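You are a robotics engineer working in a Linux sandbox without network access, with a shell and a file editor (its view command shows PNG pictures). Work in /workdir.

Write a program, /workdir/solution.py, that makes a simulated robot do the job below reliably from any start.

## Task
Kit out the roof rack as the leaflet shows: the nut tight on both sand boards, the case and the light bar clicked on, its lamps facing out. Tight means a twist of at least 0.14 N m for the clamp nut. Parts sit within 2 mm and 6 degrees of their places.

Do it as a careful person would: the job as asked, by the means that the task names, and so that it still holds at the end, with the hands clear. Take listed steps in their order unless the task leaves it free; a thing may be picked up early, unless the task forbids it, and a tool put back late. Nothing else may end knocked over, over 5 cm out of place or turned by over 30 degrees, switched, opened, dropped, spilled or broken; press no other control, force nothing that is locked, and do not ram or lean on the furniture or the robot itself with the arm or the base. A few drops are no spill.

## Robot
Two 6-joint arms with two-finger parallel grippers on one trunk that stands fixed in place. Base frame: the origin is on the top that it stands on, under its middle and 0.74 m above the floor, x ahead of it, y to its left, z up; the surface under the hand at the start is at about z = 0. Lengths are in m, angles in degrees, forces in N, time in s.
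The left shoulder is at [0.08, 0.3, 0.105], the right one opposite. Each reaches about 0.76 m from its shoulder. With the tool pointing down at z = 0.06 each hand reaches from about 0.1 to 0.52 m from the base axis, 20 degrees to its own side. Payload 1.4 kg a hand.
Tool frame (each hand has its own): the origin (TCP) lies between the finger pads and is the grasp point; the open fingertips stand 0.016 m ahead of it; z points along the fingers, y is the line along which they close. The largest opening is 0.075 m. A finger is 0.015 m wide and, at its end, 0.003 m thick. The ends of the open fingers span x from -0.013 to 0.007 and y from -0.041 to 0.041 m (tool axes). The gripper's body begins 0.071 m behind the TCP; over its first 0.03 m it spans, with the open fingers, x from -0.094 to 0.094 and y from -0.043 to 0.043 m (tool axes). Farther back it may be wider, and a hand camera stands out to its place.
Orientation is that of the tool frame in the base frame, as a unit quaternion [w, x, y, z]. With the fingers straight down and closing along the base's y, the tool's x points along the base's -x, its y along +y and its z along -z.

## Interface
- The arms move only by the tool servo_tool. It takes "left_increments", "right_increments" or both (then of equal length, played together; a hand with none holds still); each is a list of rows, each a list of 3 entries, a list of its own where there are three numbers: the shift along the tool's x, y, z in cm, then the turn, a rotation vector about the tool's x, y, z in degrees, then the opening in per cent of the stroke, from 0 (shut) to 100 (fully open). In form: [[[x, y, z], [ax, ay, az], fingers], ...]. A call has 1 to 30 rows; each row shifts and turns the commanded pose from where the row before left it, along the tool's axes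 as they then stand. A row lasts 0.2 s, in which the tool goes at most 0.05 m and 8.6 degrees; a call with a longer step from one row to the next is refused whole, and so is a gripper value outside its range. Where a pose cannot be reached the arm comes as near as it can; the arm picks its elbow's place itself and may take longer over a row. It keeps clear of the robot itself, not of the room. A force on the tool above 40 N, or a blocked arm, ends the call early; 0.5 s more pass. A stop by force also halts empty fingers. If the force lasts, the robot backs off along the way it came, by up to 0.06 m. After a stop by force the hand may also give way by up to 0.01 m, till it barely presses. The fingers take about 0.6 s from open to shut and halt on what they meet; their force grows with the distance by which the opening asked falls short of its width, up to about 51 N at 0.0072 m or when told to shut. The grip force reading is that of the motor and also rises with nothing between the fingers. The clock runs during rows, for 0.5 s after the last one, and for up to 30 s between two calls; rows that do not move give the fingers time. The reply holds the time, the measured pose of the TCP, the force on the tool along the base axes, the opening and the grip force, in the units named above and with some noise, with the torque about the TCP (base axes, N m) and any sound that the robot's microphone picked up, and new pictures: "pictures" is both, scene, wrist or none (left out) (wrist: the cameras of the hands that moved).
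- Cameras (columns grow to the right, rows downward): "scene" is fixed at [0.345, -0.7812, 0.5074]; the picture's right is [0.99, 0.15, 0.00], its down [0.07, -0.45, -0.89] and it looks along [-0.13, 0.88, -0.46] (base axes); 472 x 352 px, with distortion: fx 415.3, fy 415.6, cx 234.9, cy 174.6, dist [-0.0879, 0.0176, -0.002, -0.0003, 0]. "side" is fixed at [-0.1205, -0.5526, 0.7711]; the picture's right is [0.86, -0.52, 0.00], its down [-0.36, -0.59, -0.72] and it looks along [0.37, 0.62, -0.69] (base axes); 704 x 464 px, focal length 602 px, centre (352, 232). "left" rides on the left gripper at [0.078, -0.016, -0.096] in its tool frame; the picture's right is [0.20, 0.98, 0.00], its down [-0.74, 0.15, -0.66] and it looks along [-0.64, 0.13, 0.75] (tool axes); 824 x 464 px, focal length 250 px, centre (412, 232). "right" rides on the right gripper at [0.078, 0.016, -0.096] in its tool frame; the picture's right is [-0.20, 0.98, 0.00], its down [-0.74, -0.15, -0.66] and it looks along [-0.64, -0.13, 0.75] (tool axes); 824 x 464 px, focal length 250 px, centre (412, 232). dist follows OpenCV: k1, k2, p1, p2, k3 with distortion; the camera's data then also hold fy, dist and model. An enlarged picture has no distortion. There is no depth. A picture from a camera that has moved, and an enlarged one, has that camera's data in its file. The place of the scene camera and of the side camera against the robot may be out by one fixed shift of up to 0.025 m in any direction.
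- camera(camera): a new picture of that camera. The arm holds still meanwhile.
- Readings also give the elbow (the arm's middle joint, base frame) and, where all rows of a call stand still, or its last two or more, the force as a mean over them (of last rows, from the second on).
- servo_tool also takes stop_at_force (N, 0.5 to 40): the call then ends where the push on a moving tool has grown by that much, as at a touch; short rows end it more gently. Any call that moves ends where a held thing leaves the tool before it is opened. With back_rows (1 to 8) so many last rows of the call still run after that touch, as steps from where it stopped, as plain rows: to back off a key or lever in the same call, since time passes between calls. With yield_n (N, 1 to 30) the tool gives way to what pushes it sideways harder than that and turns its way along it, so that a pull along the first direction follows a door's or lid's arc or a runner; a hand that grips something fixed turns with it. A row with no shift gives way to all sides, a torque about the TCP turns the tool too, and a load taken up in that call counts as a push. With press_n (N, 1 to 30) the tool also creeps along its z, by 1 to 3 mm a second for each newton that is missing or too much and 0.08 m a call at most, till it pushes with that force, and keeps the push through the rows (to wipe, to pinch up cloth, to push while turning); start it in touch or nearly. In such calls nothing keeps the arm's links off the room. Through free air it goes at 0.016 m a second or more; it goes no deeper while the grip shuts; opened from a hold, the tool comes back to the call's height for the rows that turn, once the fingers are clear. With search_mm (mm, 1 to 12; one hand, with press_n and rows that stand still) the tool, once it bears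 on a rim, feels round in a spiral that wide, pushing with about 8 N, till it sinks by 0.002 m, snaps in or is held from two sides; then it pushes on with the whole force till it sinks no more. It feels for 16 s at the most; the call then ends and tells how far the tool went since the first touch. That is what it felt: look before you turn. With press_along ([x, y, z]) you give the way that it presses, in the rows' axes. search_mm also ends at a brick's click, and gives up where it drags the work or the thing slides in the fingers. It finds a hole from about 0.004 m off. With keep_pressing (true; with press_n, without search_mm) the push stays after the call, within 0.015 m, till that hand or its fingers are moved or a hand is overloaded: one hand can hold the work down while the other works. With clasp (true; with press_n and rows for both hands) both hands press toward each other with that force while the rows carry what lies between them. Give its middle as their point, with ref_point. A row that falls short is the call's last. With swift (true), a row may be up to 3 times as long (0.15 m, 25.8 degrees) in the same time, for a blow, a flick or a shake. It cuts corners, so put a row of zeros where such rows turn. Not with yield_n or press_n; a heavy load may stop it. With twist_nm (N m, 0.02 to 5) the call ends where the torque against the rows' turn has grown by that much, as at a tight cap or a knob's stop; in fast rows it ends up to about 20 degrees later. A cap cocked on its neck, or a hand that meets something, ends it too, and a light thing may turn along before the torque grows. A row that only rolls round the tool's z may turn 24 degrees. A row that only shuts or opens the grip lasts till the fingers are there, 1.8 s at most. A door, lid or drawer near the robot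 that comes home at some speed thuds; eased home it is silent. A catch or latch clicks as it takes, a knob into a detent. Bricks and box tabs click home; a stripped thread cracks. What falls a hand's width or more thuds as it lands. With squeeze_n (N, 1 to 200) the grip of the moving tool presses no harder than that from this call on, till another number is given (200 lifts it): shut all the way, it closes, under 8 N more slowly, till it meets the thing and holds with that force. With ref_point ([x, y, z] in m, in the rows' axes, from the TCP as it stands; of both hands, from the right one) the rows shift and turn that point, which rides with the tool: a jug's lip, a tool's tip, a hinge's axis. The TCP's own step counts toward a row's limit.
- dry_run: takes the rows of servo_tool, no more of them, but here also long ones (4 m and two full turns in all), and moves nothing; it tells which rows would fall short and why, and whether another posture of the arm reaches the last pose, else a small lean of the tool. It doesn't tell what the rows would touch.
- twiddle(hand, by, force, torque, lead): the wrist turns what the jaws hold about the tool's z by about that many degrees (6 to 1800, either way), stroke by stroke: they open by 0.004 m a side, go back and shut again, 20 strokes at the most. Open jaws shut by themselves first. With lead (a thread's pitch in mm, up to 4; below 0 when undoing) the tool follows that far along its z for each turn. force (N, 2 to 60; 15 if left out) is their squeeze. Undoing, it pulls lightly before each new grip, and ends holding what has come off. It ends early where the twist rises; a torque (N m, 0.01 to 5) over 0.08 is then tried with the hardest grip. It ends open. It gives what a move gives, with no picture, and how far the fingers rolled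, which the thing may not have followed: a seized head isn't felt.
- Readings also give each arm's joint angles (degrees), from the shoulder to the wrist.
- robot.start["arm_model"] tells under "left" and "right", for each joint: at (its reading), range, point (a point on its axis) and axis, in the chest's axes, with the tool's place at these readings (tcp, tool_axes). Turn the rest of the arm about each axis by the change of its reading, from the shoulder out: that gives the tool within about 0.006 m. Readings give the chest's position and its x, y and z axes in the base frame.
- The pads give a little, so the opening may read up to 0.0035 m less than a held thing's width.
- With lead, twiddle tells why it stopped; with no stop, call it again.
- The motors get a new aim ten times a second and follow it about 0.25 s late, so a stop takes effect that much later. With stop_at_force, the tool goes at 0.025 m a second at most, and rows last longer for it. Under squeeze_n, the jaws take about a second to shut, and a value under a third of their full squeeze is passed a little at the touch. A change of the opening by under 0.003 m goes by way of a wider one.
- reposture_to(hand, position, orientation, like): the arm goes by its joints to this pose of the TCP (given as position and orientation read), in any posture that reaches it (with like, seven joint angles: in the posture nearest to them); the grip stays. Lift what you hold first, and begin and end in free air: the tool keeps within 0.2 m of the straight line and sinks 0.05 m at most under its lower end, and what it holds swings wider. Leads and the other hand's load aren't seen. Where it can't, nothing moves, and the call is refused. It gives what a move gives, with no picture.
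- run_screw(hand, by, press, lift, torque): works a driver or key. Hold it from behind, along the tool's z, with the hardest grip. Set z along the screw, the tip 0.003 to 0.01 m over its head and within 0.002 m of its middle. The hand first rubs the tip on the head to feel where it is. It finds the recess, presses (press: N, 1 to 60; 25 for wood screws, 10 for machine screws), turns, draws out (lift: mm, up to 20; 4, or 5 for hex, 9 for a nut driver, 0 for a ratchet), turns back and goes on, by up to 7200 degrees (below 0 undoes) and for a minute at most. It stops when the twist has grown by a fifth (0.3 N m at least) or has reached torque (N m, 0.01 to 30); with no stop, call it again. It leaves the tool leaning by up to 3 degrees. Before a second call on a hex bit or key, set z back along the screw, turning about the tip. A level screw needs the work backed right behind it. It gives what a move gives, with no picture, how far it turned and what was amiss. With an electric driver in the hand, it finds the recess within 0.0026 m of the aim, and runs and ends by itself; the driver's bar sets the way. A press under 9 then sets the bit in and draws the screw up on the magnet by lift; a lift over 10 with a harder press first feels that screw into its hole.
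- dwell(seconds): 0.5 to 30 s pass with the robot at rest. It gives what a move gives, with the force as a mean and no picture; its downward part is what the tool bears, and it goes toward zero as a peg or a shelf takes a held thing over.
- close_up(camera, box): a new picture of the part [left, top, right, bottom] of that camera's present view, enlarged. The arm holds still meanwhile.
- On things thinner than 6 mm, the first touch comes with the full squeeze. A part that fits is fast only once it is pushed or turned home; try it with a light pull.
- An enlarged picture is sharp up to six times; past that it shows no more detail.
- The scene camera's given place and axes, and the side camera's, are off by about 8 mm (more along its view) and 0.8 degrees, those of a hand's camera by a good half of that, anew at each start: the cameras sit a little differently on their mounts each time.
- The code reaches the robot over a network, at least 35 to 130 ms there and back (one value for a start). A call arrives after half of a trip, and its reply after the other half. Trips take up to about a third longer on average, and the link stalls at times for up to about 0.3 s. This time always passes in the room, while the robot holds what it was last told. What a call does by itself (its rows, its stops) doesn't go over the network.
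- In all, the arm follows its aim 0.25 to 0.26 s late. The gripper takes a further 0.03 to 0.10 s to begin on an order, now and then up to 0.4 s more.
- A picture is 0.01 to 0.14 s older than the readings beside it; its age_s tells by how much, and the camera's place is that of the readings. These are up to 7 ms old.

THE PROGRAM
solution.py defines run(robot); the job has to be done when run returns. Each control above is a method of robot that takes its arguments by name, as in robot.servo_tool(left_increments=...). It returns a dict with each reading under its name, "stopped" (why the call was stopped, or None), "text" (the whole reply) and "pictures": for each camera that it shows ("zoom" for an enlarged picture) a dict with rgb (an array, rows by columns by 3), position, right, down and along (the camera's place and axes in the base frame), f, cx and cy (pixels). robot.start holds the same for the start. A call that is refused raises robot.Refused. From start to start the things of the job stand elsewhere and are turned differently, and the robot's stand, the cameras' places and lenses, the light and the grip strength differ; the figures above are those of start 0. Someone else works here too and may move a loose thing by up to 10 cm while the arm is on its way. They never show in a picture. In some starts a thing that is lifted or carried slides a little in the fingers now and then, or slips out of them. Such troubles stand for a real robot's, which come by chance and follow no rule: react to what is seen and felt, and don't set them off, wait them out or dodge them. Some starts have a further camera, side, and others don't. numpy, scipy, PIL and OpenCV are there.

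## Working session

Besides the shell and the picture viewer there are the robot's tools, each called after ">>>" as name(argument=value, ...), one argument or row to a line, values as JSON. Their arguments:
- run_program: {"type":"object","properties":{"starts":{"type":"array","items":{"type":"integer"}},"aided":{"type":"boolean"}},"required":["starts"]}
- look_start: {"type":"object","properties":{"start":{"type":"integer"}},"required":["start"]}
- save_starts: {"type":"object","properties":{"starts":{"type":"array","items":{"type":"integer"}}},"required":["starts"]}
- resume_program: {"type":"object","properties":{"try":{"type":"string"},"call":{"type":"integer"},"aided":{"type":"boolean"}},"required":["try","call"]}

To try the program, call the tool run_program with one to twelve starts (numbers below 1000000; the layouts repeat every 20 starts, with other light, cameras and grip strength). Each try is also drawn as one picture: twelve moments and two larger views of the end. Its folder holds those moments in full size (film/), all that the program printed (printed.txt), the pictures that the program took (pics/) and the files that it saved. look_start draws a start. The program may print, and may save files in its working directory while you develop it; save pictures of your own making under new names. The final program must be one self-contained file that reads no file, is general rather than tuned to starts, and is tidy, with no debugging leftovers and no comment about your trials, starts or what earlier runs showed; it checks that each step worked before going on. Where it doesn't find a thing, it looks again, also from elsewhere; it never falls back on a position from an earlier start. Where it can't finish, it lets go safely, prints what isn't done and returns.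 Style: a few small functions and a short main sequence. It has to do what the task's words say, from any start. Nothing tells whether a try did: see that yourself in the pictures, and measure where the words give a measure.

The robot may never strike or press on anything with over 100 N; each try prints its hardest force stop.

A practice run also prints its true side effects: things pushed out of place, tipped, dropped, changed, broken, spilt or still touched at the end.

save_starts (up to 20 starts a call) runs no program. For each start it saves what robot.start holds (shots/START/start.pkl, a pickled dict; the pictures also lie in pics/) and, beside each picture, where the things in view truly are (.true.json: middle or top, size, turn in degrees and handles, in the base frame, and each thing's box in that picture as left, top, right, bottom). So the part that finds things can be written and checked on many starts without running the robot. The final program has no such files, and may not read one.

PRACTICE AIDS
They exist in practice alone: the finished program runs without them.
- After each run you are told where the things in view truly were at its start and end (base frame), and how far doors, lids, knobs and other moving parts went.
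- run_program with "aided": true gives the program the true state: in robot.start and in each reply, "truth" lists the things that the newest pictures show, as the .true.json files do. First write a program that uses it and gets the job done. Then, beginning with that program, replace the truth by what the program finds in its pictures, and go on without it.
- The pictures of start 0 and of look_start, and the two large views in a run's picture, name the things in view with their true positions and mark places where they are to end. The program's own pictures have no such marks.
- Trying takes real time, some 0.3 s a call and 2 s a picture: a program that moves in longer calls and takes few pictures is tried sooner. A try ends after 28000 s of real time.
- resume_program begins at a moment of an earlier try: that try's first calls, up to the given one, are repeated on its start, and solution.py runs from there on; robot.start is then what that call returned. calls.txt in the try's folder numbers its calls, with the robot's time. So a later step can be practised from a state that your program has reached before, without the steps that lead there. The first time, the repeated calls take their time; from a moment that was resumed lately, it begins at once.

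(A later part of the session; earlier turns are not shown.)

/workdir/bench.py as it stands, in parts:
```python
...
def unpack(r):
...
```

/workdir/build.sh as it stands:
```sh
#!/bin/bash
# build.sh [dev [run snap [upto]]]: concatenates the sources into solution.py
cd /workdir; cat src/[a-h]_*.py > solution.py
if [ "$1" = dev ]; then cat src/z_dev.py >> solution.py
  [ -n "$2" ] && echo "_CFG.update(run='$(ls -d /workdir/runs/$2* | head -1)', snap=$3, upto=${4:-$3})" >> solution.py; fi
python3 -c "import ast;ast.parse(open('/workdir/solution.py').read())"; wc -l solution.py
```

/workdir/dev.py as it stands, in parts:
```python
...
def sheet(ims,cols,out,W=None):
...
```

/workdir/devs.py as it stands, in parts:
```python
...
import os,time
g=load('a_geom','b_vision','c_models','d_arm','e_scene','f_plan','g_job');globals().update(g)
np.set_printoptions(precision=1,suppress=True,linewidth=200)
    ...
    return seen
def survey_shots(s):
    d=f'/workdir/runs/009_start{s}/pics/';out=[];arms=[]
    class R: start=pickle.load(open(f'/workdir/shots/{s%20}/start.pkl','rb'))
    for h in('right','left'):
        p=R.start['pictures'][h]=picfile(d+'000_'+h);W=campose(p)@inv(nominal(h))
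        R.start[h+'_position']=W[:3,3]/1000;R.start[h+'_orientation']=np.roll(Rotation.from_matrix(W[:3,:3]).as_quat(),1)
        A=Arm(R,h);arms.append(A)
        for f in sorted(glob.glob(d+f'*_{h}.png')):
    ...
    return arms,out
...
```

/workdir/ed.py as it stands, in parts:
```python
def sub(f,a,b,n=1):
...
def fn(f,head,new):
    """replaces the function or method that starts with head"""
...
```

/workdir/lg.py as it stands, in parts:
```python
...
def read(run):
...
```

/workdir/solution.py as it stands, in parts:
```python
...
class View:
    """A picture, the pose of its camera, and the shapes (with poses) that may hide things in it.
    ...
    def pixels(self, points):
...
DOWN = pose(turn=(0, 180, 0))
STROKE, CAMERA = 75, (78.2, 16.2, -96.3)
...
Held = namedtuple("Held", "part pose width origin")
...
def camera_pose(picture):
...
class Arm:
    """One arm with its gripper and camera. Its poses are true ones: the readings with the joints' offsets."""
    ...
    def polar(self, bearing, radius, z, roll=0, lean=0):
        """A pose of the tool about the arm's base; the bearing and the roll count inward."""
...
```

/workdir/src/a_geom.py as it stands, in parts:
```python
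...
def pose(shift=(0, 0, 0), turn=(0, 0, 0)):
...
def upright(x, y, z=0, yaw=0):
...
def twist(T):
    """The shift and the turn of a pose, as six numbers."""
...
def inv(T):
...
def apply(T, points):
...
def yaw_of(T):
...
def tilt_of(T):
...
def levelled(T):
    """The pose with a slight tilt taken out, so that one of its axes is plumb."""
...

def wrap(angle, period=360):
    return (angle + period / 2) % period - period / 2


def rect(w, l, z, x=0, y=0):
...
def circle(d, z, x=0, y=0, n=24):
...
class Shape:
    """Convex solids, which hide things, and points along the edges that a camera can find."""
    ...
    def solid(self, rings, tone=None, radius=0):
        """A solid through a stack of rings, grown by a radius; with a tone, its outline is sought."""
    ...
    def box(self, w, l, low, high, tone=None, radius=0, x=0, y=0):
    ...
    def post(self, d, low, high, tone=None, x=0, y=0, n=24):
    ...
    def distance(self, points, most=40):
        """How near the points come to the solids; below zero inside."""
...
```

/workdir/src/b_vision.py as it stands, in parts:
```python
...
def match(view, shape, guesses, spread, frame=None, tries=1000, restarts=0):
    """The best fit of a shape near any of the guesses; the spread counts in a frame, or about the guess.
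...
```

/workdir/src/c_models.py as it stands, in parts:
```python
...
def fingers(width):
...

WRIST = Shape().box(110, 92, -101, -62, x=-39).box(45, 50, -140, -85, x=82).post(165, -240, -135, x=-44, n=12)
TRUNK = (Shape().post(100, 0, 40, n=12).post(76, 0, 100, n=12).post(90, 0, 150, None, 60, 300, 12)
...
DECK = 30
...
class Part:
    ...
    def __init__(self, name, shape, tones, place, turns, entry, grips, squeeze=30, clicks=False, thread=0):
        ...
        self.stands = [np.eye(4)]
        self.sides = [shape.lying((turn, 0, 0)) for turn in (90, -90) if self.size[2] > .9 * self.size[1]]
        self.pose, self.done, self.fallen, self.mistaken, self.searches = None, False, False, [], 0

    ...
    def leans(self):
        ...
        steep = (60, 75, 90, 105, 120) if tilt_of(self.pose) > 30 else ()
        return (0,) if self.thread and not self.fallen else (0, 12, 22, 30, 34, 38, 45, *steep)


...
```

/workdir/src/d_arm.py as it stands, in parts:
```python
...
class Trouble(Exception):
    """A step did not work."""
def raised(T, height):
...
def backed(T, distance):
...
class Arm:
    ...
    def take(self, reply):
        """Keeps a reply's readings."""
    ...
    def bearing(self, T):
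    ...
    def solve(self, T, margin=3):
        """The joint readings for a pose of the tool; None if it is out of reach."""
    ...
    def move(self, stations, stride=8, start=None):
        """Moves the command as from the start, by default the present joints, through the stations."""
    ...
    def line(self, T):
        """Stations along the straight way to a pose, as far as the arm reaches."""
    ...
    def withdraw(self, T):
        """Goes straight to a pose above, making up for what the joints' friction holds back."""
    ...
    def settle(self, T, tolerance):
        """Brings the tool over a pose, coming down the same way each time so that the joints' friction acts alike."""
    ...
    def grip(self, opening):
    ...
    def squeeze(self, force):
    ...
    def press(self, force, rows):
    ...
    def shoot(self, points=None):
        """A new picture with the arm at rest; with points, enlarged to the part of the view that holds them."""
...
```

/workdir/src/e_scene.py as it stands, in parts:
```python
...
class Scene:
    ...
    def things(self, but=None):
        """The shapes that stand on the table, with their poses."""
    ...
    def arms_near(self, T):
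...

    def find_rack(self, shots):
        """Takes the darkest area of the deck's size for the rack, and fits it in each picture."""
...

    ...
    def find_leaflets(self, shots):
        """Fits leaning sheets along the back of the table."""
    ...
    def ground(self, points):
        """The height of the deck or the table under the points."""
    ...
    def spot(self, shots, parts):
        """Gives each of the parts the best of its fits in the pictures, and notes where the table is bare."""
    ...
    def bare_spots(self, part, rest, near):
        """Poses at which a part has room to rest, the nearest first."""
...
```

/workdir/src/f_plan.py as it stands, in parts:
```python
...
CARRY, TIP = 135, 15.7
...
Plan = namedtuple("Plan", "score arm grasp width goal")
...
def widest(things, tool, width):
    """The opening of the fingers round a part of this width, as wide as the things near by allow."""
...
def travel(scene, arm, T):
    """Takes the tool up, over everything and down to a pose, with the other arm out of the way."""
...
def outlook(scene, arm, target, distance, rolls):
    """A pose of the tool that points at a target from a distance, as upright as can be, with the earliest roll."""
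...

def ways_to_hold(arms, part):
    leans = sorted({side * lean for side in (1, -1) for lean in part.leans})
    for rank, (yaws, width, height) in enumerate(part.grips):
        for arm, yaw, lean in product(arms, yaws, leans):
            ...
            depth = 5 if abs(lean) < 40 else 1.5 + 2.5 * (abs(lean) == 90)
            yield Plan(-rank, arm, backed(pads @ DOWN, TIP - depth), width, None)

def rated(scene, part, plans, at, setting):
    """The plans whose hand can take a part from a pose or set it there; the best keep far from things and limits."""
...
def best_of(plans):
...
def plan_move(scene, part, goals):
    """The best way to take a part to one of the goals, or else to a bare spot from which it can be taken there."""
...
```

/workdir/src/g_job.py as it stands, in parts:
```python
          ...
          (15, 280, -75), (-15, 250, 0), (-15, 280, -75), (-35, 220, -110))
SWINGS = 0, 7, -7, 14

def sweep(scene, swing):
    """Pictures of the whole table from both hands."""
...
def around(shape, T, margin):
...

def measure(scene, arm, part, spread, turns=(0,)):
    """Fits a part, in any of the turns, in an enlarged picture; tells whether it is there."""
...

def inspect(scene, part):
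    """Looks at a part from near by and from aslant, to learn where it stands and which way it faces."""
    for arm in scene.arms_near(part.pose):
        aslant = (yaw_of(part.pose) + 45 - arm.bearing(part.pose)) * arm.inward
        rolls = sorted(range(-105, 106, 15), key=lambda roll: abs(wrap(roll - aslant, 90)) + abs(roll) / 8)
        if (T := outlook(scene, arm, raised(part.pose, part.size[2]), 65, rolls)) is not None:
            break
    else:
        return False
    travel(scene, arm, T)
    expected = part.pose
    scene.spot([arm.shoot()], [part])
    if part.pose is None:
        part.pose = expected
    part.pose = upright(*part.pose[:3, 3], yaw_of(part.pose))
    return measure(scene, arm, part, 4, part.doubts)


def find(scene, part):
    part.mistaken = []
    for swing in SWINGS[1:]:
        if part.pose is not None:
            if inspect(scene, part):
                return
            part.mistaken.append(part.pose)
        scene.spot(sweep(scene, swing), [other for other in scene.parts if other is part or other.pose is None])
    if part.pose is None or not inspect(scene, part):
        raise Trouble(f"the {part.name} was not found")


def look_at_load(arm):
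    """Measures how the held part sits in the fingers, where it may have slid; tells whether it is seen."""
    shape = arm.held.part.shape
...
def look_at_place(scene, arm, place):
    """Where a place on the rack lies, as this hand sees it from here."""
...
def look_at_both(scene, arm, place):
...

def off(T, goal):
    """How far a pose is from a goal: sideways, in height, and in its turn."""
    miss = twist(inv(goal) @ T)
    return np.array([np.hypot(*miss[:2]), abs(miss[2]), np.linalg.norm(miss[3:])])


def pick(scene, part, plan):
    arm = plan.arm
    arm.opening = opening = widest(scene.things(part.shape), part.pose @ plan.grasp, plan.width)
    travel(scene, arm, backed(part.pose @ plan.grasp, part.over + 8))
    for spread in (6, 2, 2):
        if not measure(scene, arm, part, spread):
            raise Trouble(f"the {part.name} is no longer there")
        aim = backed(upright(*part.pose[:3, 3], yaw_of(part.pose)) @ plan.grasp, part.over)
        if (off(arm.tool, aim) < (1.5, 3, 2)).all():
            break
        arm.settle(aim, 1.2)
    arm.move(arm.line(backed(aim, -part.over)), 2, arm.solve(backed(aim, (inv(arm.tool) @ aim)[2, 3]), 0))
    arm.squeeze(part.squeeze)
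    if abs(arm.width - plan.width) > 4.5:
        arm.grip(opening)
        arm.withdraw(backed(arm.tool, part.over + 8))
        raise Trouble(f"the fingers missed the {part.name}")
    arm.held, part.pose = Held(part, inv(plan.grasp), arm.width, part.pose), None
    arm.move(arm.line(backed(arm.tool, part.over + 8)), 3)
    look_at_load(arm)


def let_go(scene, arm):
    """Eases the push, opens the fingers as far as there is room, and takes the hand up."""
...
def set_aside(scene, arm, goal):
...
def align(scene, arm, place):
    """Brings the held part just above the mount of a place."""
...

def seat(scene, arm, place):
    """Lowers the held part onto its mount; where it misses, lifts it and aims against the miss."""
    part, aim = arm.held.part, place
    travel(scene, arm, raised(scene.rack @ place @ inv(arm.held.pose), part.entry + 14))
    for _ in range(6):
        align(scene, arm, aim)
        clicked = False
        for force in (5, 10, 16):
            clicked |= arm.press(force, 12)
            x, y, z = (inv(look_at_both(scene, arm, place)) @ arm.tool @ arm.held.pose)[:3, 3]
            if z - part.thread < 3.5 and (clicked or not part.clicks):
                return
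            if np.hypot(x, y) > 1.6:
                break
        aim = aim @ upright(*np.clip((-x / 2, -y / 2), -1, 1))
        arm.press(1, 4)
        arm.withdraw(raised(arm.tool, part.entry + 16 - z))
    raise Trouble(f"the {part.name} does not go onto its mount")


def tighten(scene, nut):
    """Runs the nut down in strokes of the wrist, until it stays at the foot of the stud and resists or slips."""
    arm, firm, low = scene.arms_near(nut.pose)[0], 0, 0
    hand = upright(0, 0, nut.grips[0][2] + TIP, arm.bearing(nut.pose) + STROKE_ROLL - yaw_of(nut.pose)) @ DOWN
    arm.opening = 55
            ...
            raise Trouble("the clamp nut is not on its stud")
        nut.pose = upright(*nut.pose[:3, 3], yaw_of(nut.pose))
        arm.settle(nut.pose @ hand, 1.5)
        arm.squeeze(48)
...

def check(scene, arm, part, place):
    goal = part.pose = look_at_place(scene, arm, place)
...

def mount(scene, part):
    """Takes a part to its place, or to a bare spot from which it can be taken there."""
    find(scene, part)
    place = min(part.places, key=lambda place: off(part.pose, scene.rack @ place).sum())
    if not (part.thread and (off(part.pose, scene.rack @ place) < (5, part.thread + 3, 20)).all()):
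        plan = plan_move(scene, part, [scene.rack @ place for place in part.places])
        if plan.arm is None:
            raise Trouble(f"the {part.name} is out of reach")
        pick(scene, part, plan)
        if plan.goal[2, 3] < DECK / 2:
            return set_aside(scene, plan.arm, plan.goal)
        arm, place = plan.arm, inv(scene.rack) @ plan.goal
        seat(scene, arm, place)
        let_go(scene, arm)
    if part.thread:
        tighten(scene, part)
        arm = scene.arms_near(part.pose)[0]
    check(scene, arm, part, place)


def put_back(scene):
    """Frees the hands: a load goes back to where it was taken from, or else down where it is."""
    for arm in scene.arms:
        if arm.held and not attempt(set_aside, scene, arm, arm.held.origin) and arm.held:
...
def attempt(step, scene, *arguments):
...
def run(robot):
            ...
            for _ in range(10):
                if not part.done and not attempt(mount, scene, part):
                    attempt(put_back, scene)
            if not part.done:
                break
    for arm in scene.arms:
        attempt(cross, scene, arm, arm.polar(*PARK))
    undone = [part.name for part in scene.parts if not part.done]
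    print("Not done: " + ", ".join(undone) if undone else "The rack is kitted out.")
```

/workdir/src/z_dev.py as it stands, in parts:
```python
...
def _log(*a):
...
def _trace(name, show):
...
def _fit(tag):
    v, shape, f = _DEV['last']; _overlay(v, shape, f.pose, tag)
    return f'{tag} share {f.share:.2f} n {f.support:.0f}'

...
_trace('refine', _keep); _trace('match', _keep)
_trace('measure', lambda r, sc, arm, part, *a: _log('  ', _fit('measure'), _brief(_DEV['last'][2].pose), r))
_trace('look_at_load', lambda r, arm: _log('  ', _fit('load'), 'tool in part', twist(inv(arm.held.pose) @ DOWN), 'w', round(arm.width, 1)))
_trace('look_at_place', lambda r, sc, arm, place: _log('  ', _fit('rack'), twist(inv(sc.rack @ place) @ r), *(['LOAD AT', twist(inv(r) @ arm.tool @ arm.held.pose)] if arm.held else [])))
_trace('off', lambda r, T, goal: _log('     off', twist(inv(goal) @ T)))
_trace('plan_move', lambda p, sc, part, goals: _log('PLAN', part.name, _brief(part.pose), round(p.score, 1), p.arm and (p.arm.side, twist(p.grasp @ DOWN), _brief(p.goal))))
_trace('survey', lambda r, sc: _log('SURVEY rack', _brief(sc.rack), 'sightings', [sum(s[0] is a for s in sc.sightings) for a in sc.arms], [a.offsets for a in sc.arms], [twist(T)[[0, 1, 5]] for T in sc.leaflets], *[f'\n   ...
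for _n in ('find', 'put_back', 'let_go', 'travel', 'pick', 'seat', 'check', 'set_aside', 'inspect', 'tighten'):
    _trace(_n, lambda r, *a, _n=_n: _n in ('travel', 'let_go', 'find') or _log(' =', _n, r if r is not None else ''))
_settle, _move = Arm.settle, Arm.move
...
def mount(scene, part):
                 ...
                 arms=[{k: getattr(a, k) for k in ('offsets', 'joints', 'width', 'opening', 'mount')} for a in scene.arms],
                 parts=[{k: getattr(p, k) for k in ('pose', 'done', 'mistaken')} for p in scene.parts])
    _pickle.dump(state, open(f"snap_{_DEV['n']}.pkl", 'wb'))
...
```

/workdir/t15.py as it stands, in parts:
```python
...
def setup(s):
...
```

```bash
cd /workdir; python3 - <<'E'
from ed import *
sub('c_models','self.pose, self.done, self.fallen, self.mistaken, self.searches = None, False, False, [], 0','''self.pose, self.done, self.fallen = None, False, False
        self.mistaken, self.used, self.looks, self.searches = [], [], 0, 0''')
sub('f_plan','''            yield Plan(-rank, arm, backed(pads @ DOWN, TIP - depth), width, None)''','''            grasp = backed(pads @ DOWN, TIP - depth)
            used = sum(plan.arm is arm and off(plan.grasp, grasp)[2] < 5 for plan in part.used)
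            yield Plan(-rank - 3 * used, arm, grasp, width, None)''')
sub('f_plan','''def ways_to_hold(arms, part):
''','''def ways_to_hold(arms, part):
    """The grips on a part at each lean of the hand; those that were used before score less."""
''')
sub('g_job','''def off(T, goal):
    """How far a pose is from a goal: sideways, in height, and in its turn."""
    miss = twist(inv(goal) @ T)
    return np.array([np.hypot(*miss[:2]), abs(miss[2]), np.linalg.norm(miss[3:])])


''','')
sub('a_geom','''def wrap(angle''','''def off(T, goal):
    """How far a pose is from a goal: sideways, in height, and in its turn."""
    miss = twist(inv(goal) @ T)
    return np.array([np.hypot(*miss[:2]), abs(miss[2]), np.linalg.norm(miss[3:])])


def wrap(angle''')
sub('g_job','SWINGS = 0, 7, -7, 14','SWINGS = 0, 7, -7, 14, -3')
fn('g_job','def survey','''
def rack_views(scene):
    """Pictures of the rack from near by."""
    shots = []
    for arm, roll in product(scene.arms, (-70, 0, 70)):
        T = outlook(scene, arm, scene.rack @ upright(30, -20, DECK), 130, (roll, roll / 2))
        if T is not None:
            travel(scene, arm, T)
            shots.append(arm.shoot())
    return shots


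def survey(scene):
    """Finds the rack, the leaflets and the parts, and learns the joints' offsets from the rack."""
    shots = []
    for swing in SWINGS[:3]:
        shots += sweep(scene, swing)
        scene.find_rack(shots)
        if scene.rack is not None:
            break
    else:
        raise Trouble("the rack was not found")
    scene.find_leaflets(shots)
    nearer = rack_views(scene)
    scene.find_rack(nearer)
    scene.leaflets = []
    scene.find_leaflets(shots)
    scene.spot(shots + nearer, scene.parts)
''')
fn('g_job','def measure','''
def measure(scene, arm, part, spread, turns=(0,), tilt=1.5):
    """Fits a part, in any of the turns, in an enlarged picture; tells whether it is there."""
    view = arm.shoot(around(part.shape, part.pose, 2 * spread + 3)).view(scene.things(part.shape), spread < 4)
    guesses, tilt = [part.pose @ upright(0, 0, 0, turn) for turn in turns], max(tilt, 1.5 * spread * part.fallen)
    fit = match(view, part.shape, guesses, (spread, spread, min(spread, 4), tilt, tilt, 1.5 * spread), restarts=60)
    if there := fit.share > .7 and fit.seen > .3:
        part.pose = fit.pose
    return there
''')
fn('g_job','def inspect','''
def inspect(scene, part):
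    """Looks at a part from near by and from aslant, each time from another side; returns the arm that sees it."""
    side, part.looks = (0, 70, -70)[part.looks % 3], part.looks + 1
    for arm in scene.arms_near(part.pose):
        aslant = (yaw_of(part.pose) + 45 - arm.bearing(part.pose)) * arm.inward
        rolls = sorted(range(-105, 106, 15), key=lambda roll: abs(wrap(roll - aslant, 90)) + abs(roll - side) / 8)
        if (T := outlook(scene, arm, raised(part.pose, part.size[2]), 65, rolls)) is not None:
            break
    else:
        return None
    travel(scene, arm, T)
    expected = part.pose
    scene.spot([arm.shoot()], [part])
    part.pose = levelled(expected if part.pose is None else part.pose)
    return arm if measure(scene, arm, part, 4, part.doubts) else None
''')
fn('g_job','def find','''
def find(scene, part):
    """Makes sure where a part is, searching the table if need be; returns the arm that sees it."""
    while part.pose is None or not (arm := inspect(scene, part)):
        if part.searches == len(SWINGS):
            raise Trouble(f"the {part.name} was not found")
        part.mistaken = [] if part.pose is None else [*part.mistaken, part.pose]
        part.searches += 1
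        part.fallen |= part.searches > 1
        shots = sweep(scene, SWINGS[-part.searches]) + rack_views(scene)
        scene.spot(shots, [other for other in scene.parts if other is part or other.pose is None])
    part.mistaken = []
    return arm
''')
fn('g_job','def look_at_load','''
def look_at_load(scene, arm):
    """Measures how the held part sits in the fingers, where it may have slid; tells whether it is seen."""
    shape = arm.held.part.shape
    view = arm.shoot(around(shape, arm.tool @ arm.held.pose, 6)).view(scene.things(), lenient=True)
    fit = match(view, shape, [arm.tool @ arm.held.pose], (4, .7, 4, 1.5, 8, 1.5), arm.tool, restarts=120)
    if fit.share > .65:
        arm.held = arm.held._replace(pose=inv(arm.tool) @ fit.pose)
    return fit.share > .65
''')
sub('g_job','look_at_load(arm)','look_at_load(scene, arm)',0)
fn('g_job','def pick','''
def pick(scene, part, plan):
    arm, grasp = plan.arm, levelled(part.pose) @ plan.grasp
    arm.opening = opening = widest(scene.things(part.shape), grasp, plan.width)
    part.used.append(plan)
    travel(scene, arm, backed(grasp, part.over + 8))
    for spread in (6, 2, 2):
        if not measure(scene, arm, part, spread):
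            raise Trouble(f"the {part.name} is no longer there")
        aim = backed(levelled(part.pose) @ plan.grasp, part.over)
        if (off(arm.tool, aim) < (1.5, 3, 2)).all():
            break
        arm.settle(aim, 1.2)
    arm.move(arm.line(backed(aim, -part.over)), 2, arm.solve(backed(aim, (inv(arm.tool) @ aim)[2, 3]), 0))
    arm.squeeze(part.squeeze)
    if abs(arm.width - plan.width) > 4.5:
        arm.grip(opening)
        arm.withdraw(backed(arm.tool, part.over + 8))
        raise Trouble(f"the fingers missed the {part.name}")
    arm.held, part.pose = Held(part, inv(plan.grasp), arm.width, False), None
    arm.move(arm.line(backed(arm.tool, part.over + 8)), 3)
    look_at_load(scene, arm)
''')
fn('g_job','def seat','''
def seat(scene, arm, place):
    """Lowers the held part onto its mount; where it misses, lifts it and aims against the miss."""
    part, aim = arm.held.part, place
    travel(scene, arm, raised(scene.rack @ place @ inv(arm.held.pose), part.entry + 14))
    for _ in range(6):
        align(scene, arm, aim)
        for force in (5, 10, 16):
            arm.press(force, 12)
            x, y, z = (inv(look_at_both(scene, arm, place)) @ arm.tool @ arm.held.pose)[:3, 3]
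            if z - part.thread < 3.5 and (arm.held.clicked or not part.clicks):
                return
            if np.hypot(x, y) > 1.6:
                break
        aim = aim @ upright(*np.clip((-x / 2, -y / 2), -1, 1))
        arm.press(1, 4)
        arm.withdraw(raised(arm.tool, part.entry + 16 - z))
    raise Trouble(f"the {part.name} does not go onto its mount")
''')
sub('g_job','''def tighten(scene, nut):
    """Runs the nut down in strokes of the wrist, until it stays at the foot of the stud and resists or slips."""
    arm, firm, low = scene.arms_near(nut.pose)[0], 0, 0
''','''def tighten(scene, arm, nut):
    """Runs the nut down in strokes of the wrist, until it stays at the foot of the stud and resists or slips."""
    firm = low = 0
''')
sub('g_job','''        nut.pose = upright(*nut.pose[:3, 3], yaw_of(nut.pose))
''','''        nut.pose = upright(*nut.pose[:3, 3], yaw_of(nut.pose))
''')
fn('g_job','def check','''
def sits(scene, arm, part, place):
    """Whether a part is seen in its place on the rack."""
    before, part.pose = part.pose, (goal := look_at_place(scene, arm, place))
    there = measure(scene, arm, part, 2, tilt=5) and (off(part.pose, goal) < (2.2, 2.2, 5.5)).all()
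    part.pose = before
    return there
''')
fn('g_job','def mount','''
def mount(scene, part):
    """Takes a part to its place, or to a bare spot from which it can be taken there."""
    arm = find(scene, part)
    place = min(part.places, key=lambda place: off(part.pose, scene.rack @ place).sum())
    near = (off(part.pose, scene.rack @ place) < (5, part.thread + 3, 20)).all()
    if not near or part.clicks or not (part.thread or sits(scene, arm, part, place)):
        plan = plan_move(scene, part, [scene.rack @ place for place in part.places])
        if plan.arm is None:
            raise Trouble(f"the {part.name} is out of reach")
        pick(scene, part, plan)
        if not scene.ground(plan.goal[:3, 3]):
            return set_aside(scene, plan.arm, plan.goal)
        arm, place = plan.arm, inv(scene.rack) @ plan.goal
        seat(scene, arm, place)
        let_go(scene, arm)
    if part.thread:
        tighten(scene, arm := scene.arms_near(part.pose)[0], part)
    if not (part.clicks or sits(scene, arm, part, place)):
        part.fallen = True
        raise Trouble(f"the {part.name} does not sit in its place")
    part.pose, part.done = scene.rack @ place, True
''')
fn('g_job','def put_back','''
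def put_down(scene, arm):
    """Frees a hand: its load goes to a bare spot near by, or else down where it is."""
    part, way = arm.held.part, Plan(0, arm, inv(arm.held.pose), arm.held.width, None)
    spots = (spot for rest in part.rests for spot in scene.bare_spots(part, rest, arm.tool))
    plan = best_of(islice((plan for spot in spots for plan in rated(scene, part, [way], spot, True)), 10))
    if not (plan.arm and attempt(set_aside, scene, arm, plan.goal)) and arm.held:
        arm.press(3, 30)
        let_go(scene, arm)
''')
sub('g_job','''                if not part.done and not attempt(mount, scene, part):
                    attempt(put_back, scene)
''','''                if not part.done:
                    attempt(mount, scene, part)
                for arm in scene.arms:
                    if arm.held:
                        attempt(put_down, scene, arm)
''')
# dev
sub('z_dev',"lambda r, arm: _log('  ', _fit('load')","lambda r, sc, arm: _log('  ', _fit('load')")
sub('z_dev',"lambda r, sc, arm, part, *a: _log('  ', _fit('measure')","lambda r, sc, arm, part, *a, **k: _log('  ', _fit('measure')")
sub('z_dev',"share {f.share:.2f} n {f.support:.0f}'","share {f.share:.2f} n {f.support:.0f} seen {f.seen:.2f}'")
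sub('z_dev',"_trace('off', lambda r, T, goal: _log('     off', twist(inv(goal) @ T)))","""import sys as _sys
_trace('off', lambda r, T, goal: _sys._getframe(2).f_code.co_name in ('pick', 'align', 'sits') and _log('     off', twist(inv(goal) @ T)))""")
sub('z_dev',"('find', 'put_back', 'let_go', 'travel', 'pick', 'seat', 'check', 'set_aside', 'inspect', 'tighten')","('find', 'put_down', 'let_go', 'travel', 'pick', 'seat', 'sits', 'set_aside', 'inspect', 'tighten')")
sub('z_dev',"r if r is not None else ''","getattr(r, 'side', r) if r is not None else ''")
sub('z_dev',"('pose', 'done', 'mistaken')","('pose', 'done', 'mistaken', 'fallen', 'looks', 'searches')")
E
./build.sh dev; cat > t41.py <<'E'
# planner for toppled parts
from t15 import *
rng=np.random.default_rng(int(sys.argv[2]));sc=setup(int(sys.argv[1]));print(twist(sc.rack))
for k in range(12):
    i=[5,6,8][k%3];p=sc.parts[i]
    for q in sc.parts[:i]: q.pose,q.done=sc.rack@q.place,True
    for q in sc.parts[i:]: q.pose,q.done=None,False
    p.fallen=True
    while True:
        at=upright(rng.uniform(150,480),rng.uniform(-400,400),0,rng.uniform(0,360))@p.sides[rng.integers(2)]
        if i==8: at=at@upright(0,0,0,rng.uniform(0,360))
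        if all(s.distance(apply(inv(T),apply(at,p.shape.skin)))>10 for s,T in sc.things(p.shape)): break
    p.pose=at;o=f'{p.name[:6]} {at[:2,3]} {np.degrees(np.arctan2(at[1,2],at[0,2])):.0f}'
    for step in range(4):
        t=time.time();pl=plan_move(sc,p,[sc.rack@x for x in p.places])
        if not pl.arm: o+=' FAIL';break
        o+=f' | {pl.score:.1f} {pl.arm.side[0]} lean {tilt_of(pl.grasp@DOWN):.0f} -> {pl.goal[:3,3].round()} tilt {tilt_of(pl.goal):.0f} ({time.time()-t:.0f}s)'
        p.pose=pl.goal
        if sc.ground(pl.goal[:3,3]): break
    print(o,flush=True)
E
(timeout 550 python3 t41.py 28 1 > o1.txt 2>&1 &  timeout 550 python3 t29.py > o2.txt 2>&1; wait); cat o1.txt o2.txt
```

```text
1498 solution.py
[294.7 -69.2   0.    0.    0.   -0.8]
cool b [331.7 350.3] 142 | 0.5 l lean 45 -> [158.  60.   0.] tilt 0 (9s) | 24.0 r lean 0 -> [ 372. -126.   30.] tilt 0 (2s)
green  [205.7 352.3] 96 FAIL
exting [370.3 204.4] 131 FAIL
cool b [159.    7.1] 75 | 0.8 l lean 45 -> [158.  60.   0.] tilt 0 (9s) | 24.0 r lean 0 -> [ 372. -126.   30.] tilt 0 (2s)
green  [375.  262.5] 123 FAIL
exting [234.5 294.2] -87 FAIL
cool b [184.  262.3] -24 | -19.3 l lean 60 -> [230.  80.  16.] tilt 90 (13s) | 0.7 l lean 45 -> [158.  60.   0.] tilt 0 (12s) | 24.0 r lean 0 -> [ 372. -126.   30.] tilt 0 (1s)
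green  [194.9 299.7] -140 FAIL
exting [365.7 264. ] 11 FAIL
cool b [357.3 228.2] 77 | -19.0 l lean 90 -> [424.  88.  16.] tilt 90 (30s) | 1.0 l lean 45 -> [158.  60.   0.] tilt 0 (10s) | 24.0 r lean 0 -> [ 372. -126.   30.] tilt 0 (2s)
green  [298.3 294.6] 62 FAIL
exting [ 364.3 -390.7] 152 FAIL
1 light bar [582. 203.  38.] 9.0 ('left', array([ -5.3,   0. ,  25.3,   0. , -30. ,   0. ]))
1 cool box [ 168. -294.  161.] 8.6 ('right', array([ -5.3,   0. ,  32.3, -46.6,   0. , 173.9]))
3 cool box [ 146. -241. -107.] 5.8 ('right', array([  0. ,   4. ,  32.4, -17.3,  17.3,  88.8]))
4 cool box [ 148. -273.  -68.] 3.2 ('right', array([  0. ,   6.6,  31.9, -29.7,  29.7,  86.4]))
8 cargo case [ 130. -198.   -4.] 8.7 ('right', array([ 6. ,  0. , 29.1,  0. , 34. ,  0. ]))
8 red jerry can [ 145. -270.   95.] 4.1 ('right', array([ -0. ,  -5.3,  44.3,  23.5,  23.5, -87.8]))
16 cargo case [ 168. -225. -100.] 8.8 ('right', array([  0. ,  -0. ,  28.7,   0. ,  -0. , 180. ]))
16 cool box [ 168. -327.   11.] 5.1 ('right', array([ -0. ,  -6.6,  31.9,  29.7,  29.7, -86.4]))
19 light bar [496.  -9. -91.] 8.9 ('left', array([ -5.3,   0. ,  25.3,   0. , -30. ,   0. ]))
```

```bash
cd /workdir; cat > x_hand.py <<'E'

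def _run(robot):
    arm, other = Arm(robot, "right"), Arm(robot, "left")
    arm.opening = 55
    other.move([other.solve(other.polar(40, 330, 150, 90, 10))]); other.move([other.solve(upright(300, 130, 130, 90) @ pose(turn=(0, 10, 0)) @ DOWN, -5) if 0 else other.joints])
    arm.move([arm.solve(upright(400, -380, 100) @ DOWN)]); robot.dwell(seconds=2)
    for cam in ("scene",):
        p = robot.camera(camera=cam)["pictures"][cam]
        px = View(p, camera_pose(p)).pixels(apply(arm.tool, [(-20, 0, -70)]))[0]
        robot.close_up(camera=cam, box=[int(px[0] - 100), int(px[1] - 80), int(px[0] + 100), int(px[1] + 70)])
    arm.move([arm.solve(upright(420, -420, 130) @ pose(turn=(45, 0, 0)) @ DOWN)]); robot.dwell(seconds=2)
    p = robot.camera(camera=cam)["pictures"][cam]
    px = View(p, camera_pose(p)).pixels(apply(arm.tool, [(-20, 0, -90)]))[0]
    robot.close_up(camera=cam, box=[int(px[0] - 140), max(0, int(px[1] - 110)), int(px[0] + 140), int(px[1] + 100)])
E
./build.sh dev; cat x_hand.py >> solution.py; python3 - <<'E'
from devs import *
arms,S=survey_shots(28);a,o=arms
print(o.solve(o.polar(40,330,150,90,10)),a.solve(upright(400,-380,100)@DOWN),a.solve(upright(420,-420,130)@pose(turn=(45,0,0))@DOWN),a.solve(upright(420,-420,130)@pose(turn=(-45,0,0))@DOWN))
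E
```

```text
1498 solution.py
[ 48.3   4.3  95.2  70.5  91.4 -81.8] [-11.8  27.1  76.7  76.3  90.  -11.8] None [ -0.3  29.9  76.6  73.1 135.   -0.5]
```

```bash
cd /workdir; cat > x_hand.py <<'E'

def _run(robot):
    arm = Arm(robot, "right")
    arm.opening = 55
    for T in (upright(380, -380, 130) @ pose(turn=(-37, 0, 0)) @ DOWN, upright(380, -380, 130) @ pose(turn=(-37, 0, 0)) @ upright(0, 0, 0, -90) @ DOWN):
        arm.move([arm.solve(T, 0)]); robot.dwell(seconds=2)
        p = robot.camera(camera="scene")["pictures"]["scene"]
        px = View(p, camera_pose(p)).pixels(apply(arm.tool, [(-10, 0, -80)]))[0]
        robot.close_up(camera="scene", box=[int(px[0] - 130), max(0, int(px[1] - 100)), int(px[0] + 130), int(px[1] + 95)])
E
./build.sh dev; cat x_hand.py >> solution.py; python3 - <<'E'
from devs import *
arms,S=survey_shots(28);a,o=arms
for T in (upright(380, -380, 130) @ pose(turn=(-37, 0, 0)) @ DOWN, upright(380, -380, 130) @ pose(turn=(-37, 0, 0)) @ upright(0, 0, 0, -90) @ DOWN): print(a.solve(T,0))
E
```

```text
1498 solution.py
[  3.1  21.3  85.7  75.4 126.9   3.9]
[ -2.7  10.   94.2  73.8 127.   86.6]
```

>>> run_program(
  starts=[0],
  aided=true,
)

```text
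start 0: the program ran to its end; ended at 11 s after 8 calls; force stops 0; side effects: none; picture: runs/025_start0/film.png
truly, at the start (base frame, m): sand board middle [0.297, 0.311, 0.017], turned -18.0 degrees; sand board middle [0.279, 0.256, 0.017], turned -18.0 degrees; model jerry can middle [0.447, -0.009, 0.024], turned 104.0 degrees; model jerry can middle [0.393, -0.25, 0.024], turned -67.0 degrees; model extinguisher middle [0.501, -0.27, 0.022], turned -62.0 degrees; model cool box middle [0.327, -0.2, 0.016], turned -1.0 degrees; clamp nut middle [0.122, 0.054, 0.006], turned 157.0 degrees; model cargo case middle [0.245, -0.274, 0.015], turned -170.0 degrees; light bar middle [0.457, 0.157, 0.011], turned -169.0 degrees; board rest middle [0.288, 0.283, 0.007], turned -18.0 degrees; spur gear middle [0.351, 0.422, 0.02], turned -90.0 degrees; output gear middle [0.275, 0.422, 0.027], turned -90.0 degrees; gear block middle [0.313, 0.46, 0.006], turned -90.0 degrees; input gear middle [0.351, 0.498, 0.032], turned -90.0 degrees; idler gear middle [0.275, 0.498, 0.027], turned -90.0 degrees; thumb nut middle [0.423, 0.53, 0.006], turned -90.0 degrees
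truly, at the end (base frame, m): sand board middle [0.297, 0.311, 0.017], turned -18.0 degrees; sand board middle [0.279, 0.256, 0.017], turned -18.0 degrees; model jerry can middle [0.447, -0.009, 0.024], turned 104.0 degrees; model jerry can middle [0.393, -0.25, 0.024], turned -67.0 degrees; model extinguisher middle [0.501, -0.27, 0.022], turned -62.0 degrees; model cool box middle [0.327, -0.2, 0.016], turned -1.0 degrees; clamp nut middle [0.122, 0.054, 0.006], turned 157.0 degrees; model cargo case middle [0.245, -0.274, 0.015], turned -170.0 degrees; light bar middle [0.457, 0.157, 0.011], turned -169.0 degrees; board rest middle [0.288, 0.283, 0.007], turned -18.0 degrees; spur gear middle [0.351, 0.422, 0.02], turned -90.0 degrees; output gear middle [0.275, 0.422, 0.027], turned -90.0 degrees; gear block middle [0.313, 0.46, 0.006], turned -90.0 degrees; input gear middle [0.351, 0.498, 0.032], turned -90.0 degrees; idler gear middle [0.275, 0.498, 0.027], turned -90.0 degrees; thumb nut middle [0.423, 0.53, 0.006], turned -90.0 degrees
```

```bash
cd /workdir; cat > t42.py <<'E'
from bench import *
L=lg.read('025_start0')
class R: start=unpack(L[0][2])
arm=Arm(R,'right');ims=[]
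for n,e in enumerate(L):
    if e[0] in('servo_tool','dwell'): arm.take(e[2])
    if e[0]=='close_up':
        p=unpack(e[2])['pictures']['zoom'];v=View(p,camera_pose(p));print(p['rgb'].shape,p['f'])
        k=2;im=np.ascontiguousarray(cv2.resize(np.uint8(255*(p['rgb']/255)**.55),None,fx=k,fy=k,interpolation=cv2.INTER_CUBIC))
        fit=match(v,fingers(55),[arm.tool],(8,8,8,2,2,2),arm.tool,restarts=60);T=fit.pose;print(twist(inv(arm.tool)@T),fit.share)
        for shape,col in((fingers(55),(255,255,0)),(WRIST,(0,255,0))):
            for rings in shape.rings:
                px=(k*v.pixels(apply(T,rings))).round().astype(int)
                for r in px: cv2.polylines(im,[r],True,col,1)
                for r in px.transpose(1,0,2): cv2.polylines(im,[np.ascontiguousarray(r)],False,col,1)
        c=(k*v.pixels(apply(T,[CAMERA]))[0]).astype(int);cv2.circle(im,tuple(map(int,c)),4,(255,0,0),-1)
        ims.append(im)
sheet(ims,2,'pics/a.png')
E
python3 t42.py
```

```text
(351, 472, 3) 720.8
[-2.9  0.4 -2.5 -0.9  2.7  1.2] 0.9340724855172983
(351, 472, 3) 722.7
[-0.3  4.6  1.1  0.5  0.3  0.7] 0.6889975673979795
```

View /workdir/pics/a.png

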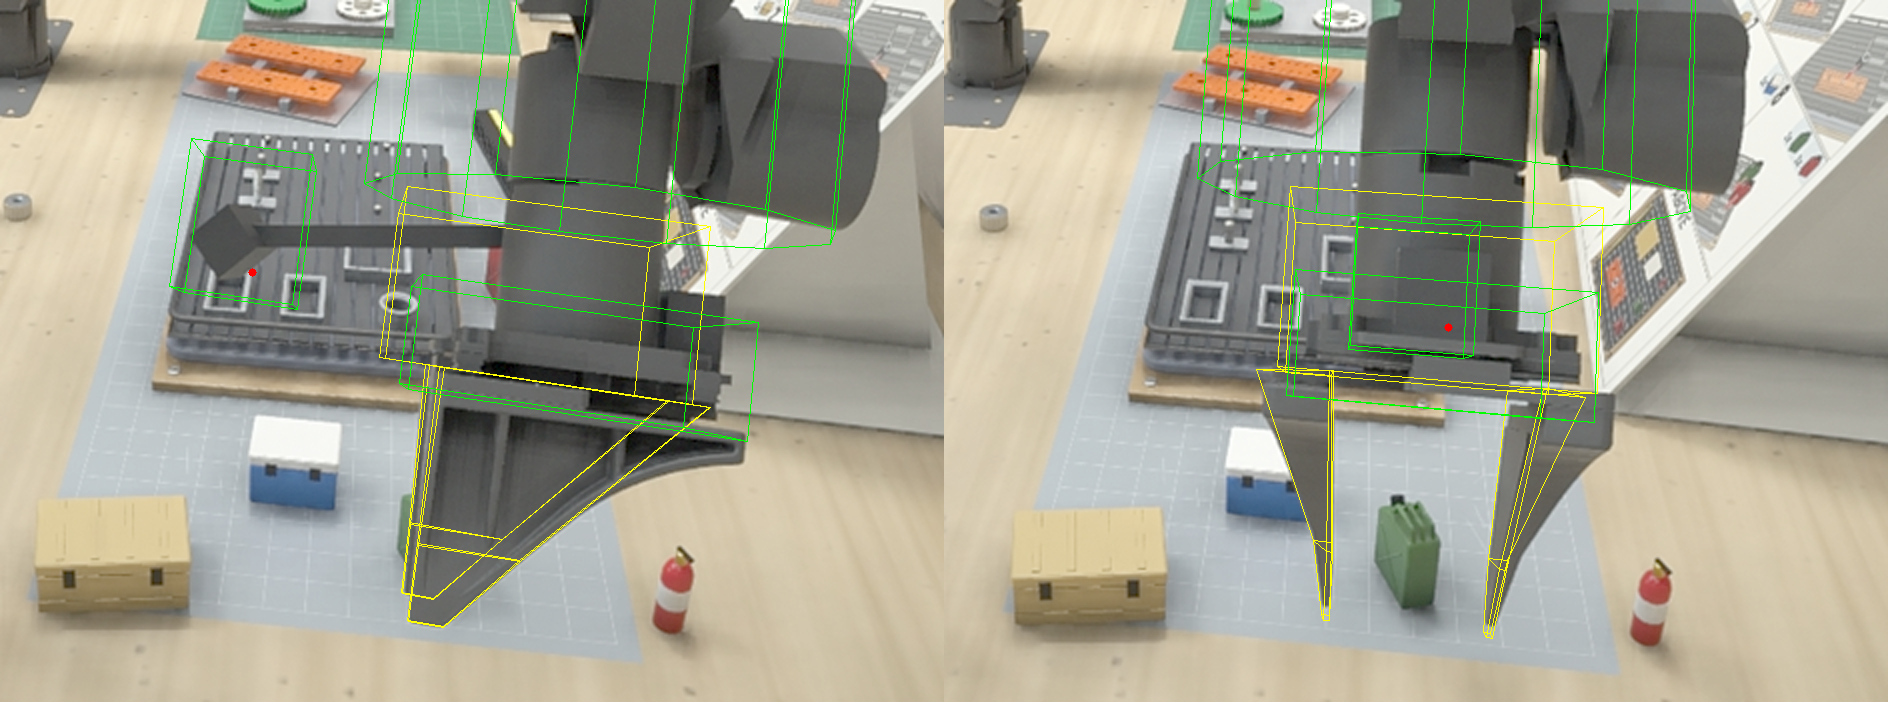

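```bash
cd /workdir; python3 - <<'E'
from ed import *
sub('c_models','WRIST = Shape().box(110, 92, -101, -62, x=-39).box(45, 50, -140, -85, x=82).post(165, -240, -135, x=-44, n=12)',
'''WRIST = (Shape().box(110, 92, -101, -56, x=-39).solid([rect(30, 60, -92, 77), rect(50, 60, -120, 85)])
         .post(175, -240, -140, x=-44, n=12))''')
sub('c_models','(0, 12, 22, 30, 34, 38, 45, *steep)','(0, 12, 22, 30, 34, 38, 43, 46, *steep)')
E
(timeout 550 python3 t41.py 28 1 > o1.txt 2>&1 &  timeout 550 python3 t29.py > o2.txt 2>&1; wait); cat o1.txt o2.txt
```

```text
[294.7 -69.2   0.    0.    0.   -0.8]
cool b [331.7 350.3] 142 | 3.0 l lean 43 -> [158.  60.   0.] tilt 0 (9s) | 24.0 r lean 0 -> [ 372. -126.   30.] tilt 0 (2s)
green  [205.7 352.3] 96 | -18.3 l lean 90 -> [431.  84.   8.] tilt 90 (70s) | 6.3 l lean 46 -> [ 329. -184.   30.] tilt 0 (6s)
exting [370.3 204.4] 131 | 3.1 l lean 43 -> [230. 168.   0.] tilt 0 (12s) | 22.2 r lean 22 -> [ 383. -189.   30.] tilt 0 (5s)
cool b [159.    7.1] 75 | 3.3 l lean 43 -> [158.  60.   0.] tilt 0 (9s) | 24.0 r lean 0 -> [ 372. -126.   30.] tilt 0 (3s)
green  [375.  262.5] 123 | 5.9 l lean 46 -> [ 329. -184.   30.] tilt 0 (7s)
exting [234.5 294.2] -87 | 10.3 r lean 46 -> [ 383. -189.   30.] tilt 0 (5s)
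cool b [184.  262.3] -24 | -16.1 l lean 60 -> [230.  80.  16.] tilt 90 (15s) | 3.2 l lean 43 -> [158.  60.   0.] tilt 0 (12s) | 24.0 r lean 0 -> [ 372. -126.   30.] tilt 0 (2s)
green  [194.9 299.7] -140 | -18.3 l lean 105 -> [158. -36.   8.] tilt 90 (25s) | 6.3 l lean 46 -> [ 329. -184.   30.] tilt 0 (6s)
exting [365.7 264. ] 11 FAIL
cool b [357.3 228.2] 77 | -15.8 l lean 90 -> [424.  88.  16.] tilt 90 (29s) | 3.5 l lean 43 -> [158.  60.   0.] tilt 0 (9s) | 24.0 r lean 0 -> [ 372. -126.   30.] tilt 0 (1s)
green  [298.3 294.6] 62 | -18.3 l lean 90 -> [431.  84.   8.] tilt 90 (51s) | 6.3 l lean 46 -> [ 329. -184.   30.] tilt 0 (6s)
exting [ 364.3 -390.7] 152 | 1.4 r lean 43 -> [ 338. -264.    0.] tilt 0 (11s) | 24.5 r lean 0 -> [ 383. -189.   30.] tilt 0 (3s)
1 light bar [582. 203.  38.] 9.0 ('left', array([ -5.3,   0. ,  25.3,   0. , -30. ,   0. ]))
1 cool box [ 168. -294.  161.] 8.6 ('right', array([ -5.3,   0. ,  32.3, -46.6,   0. , 173.9]))
3 cool box [ 146. -241. -107.] 0.5 ('right', array([  0. ,   4. ,  32.4, -17.3,  17.3,  88.8]))
4 cool box [ 148. -273.  -68.] 3.2 ('right', array([  0. ,   6.6,  31.9, -29.7,  29.7,  86.4]))
8 cargo case [ 130. -198.   -4.] 8.7 ('right', array([ 6. ,  0. , 29.1,  0. , 34. ,  0. ]))
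8 red jerry can [ 145. -270.   95.] 4.1 ('right', array([ -0. ,  -5.3,  44.3,  23.5,  23.5, -87.8]))
16 cargo case [ 168. -225. -100.] 8.8 ('right', array([  0. ,  -0. ,  28.7,   0. ,  -0. , 180. ]))
16 cool box [ 168. -327.   11.] 5.1 ('right', array([ -0. ,  -6.6,  31.9,  29.7,  29.7, -86.4]))
19 light bar [496.  -9. -91.] 8.9 ('left', array([ -5.3,   0. ,  25.3,   0. , -30. ,   0. ]))
```

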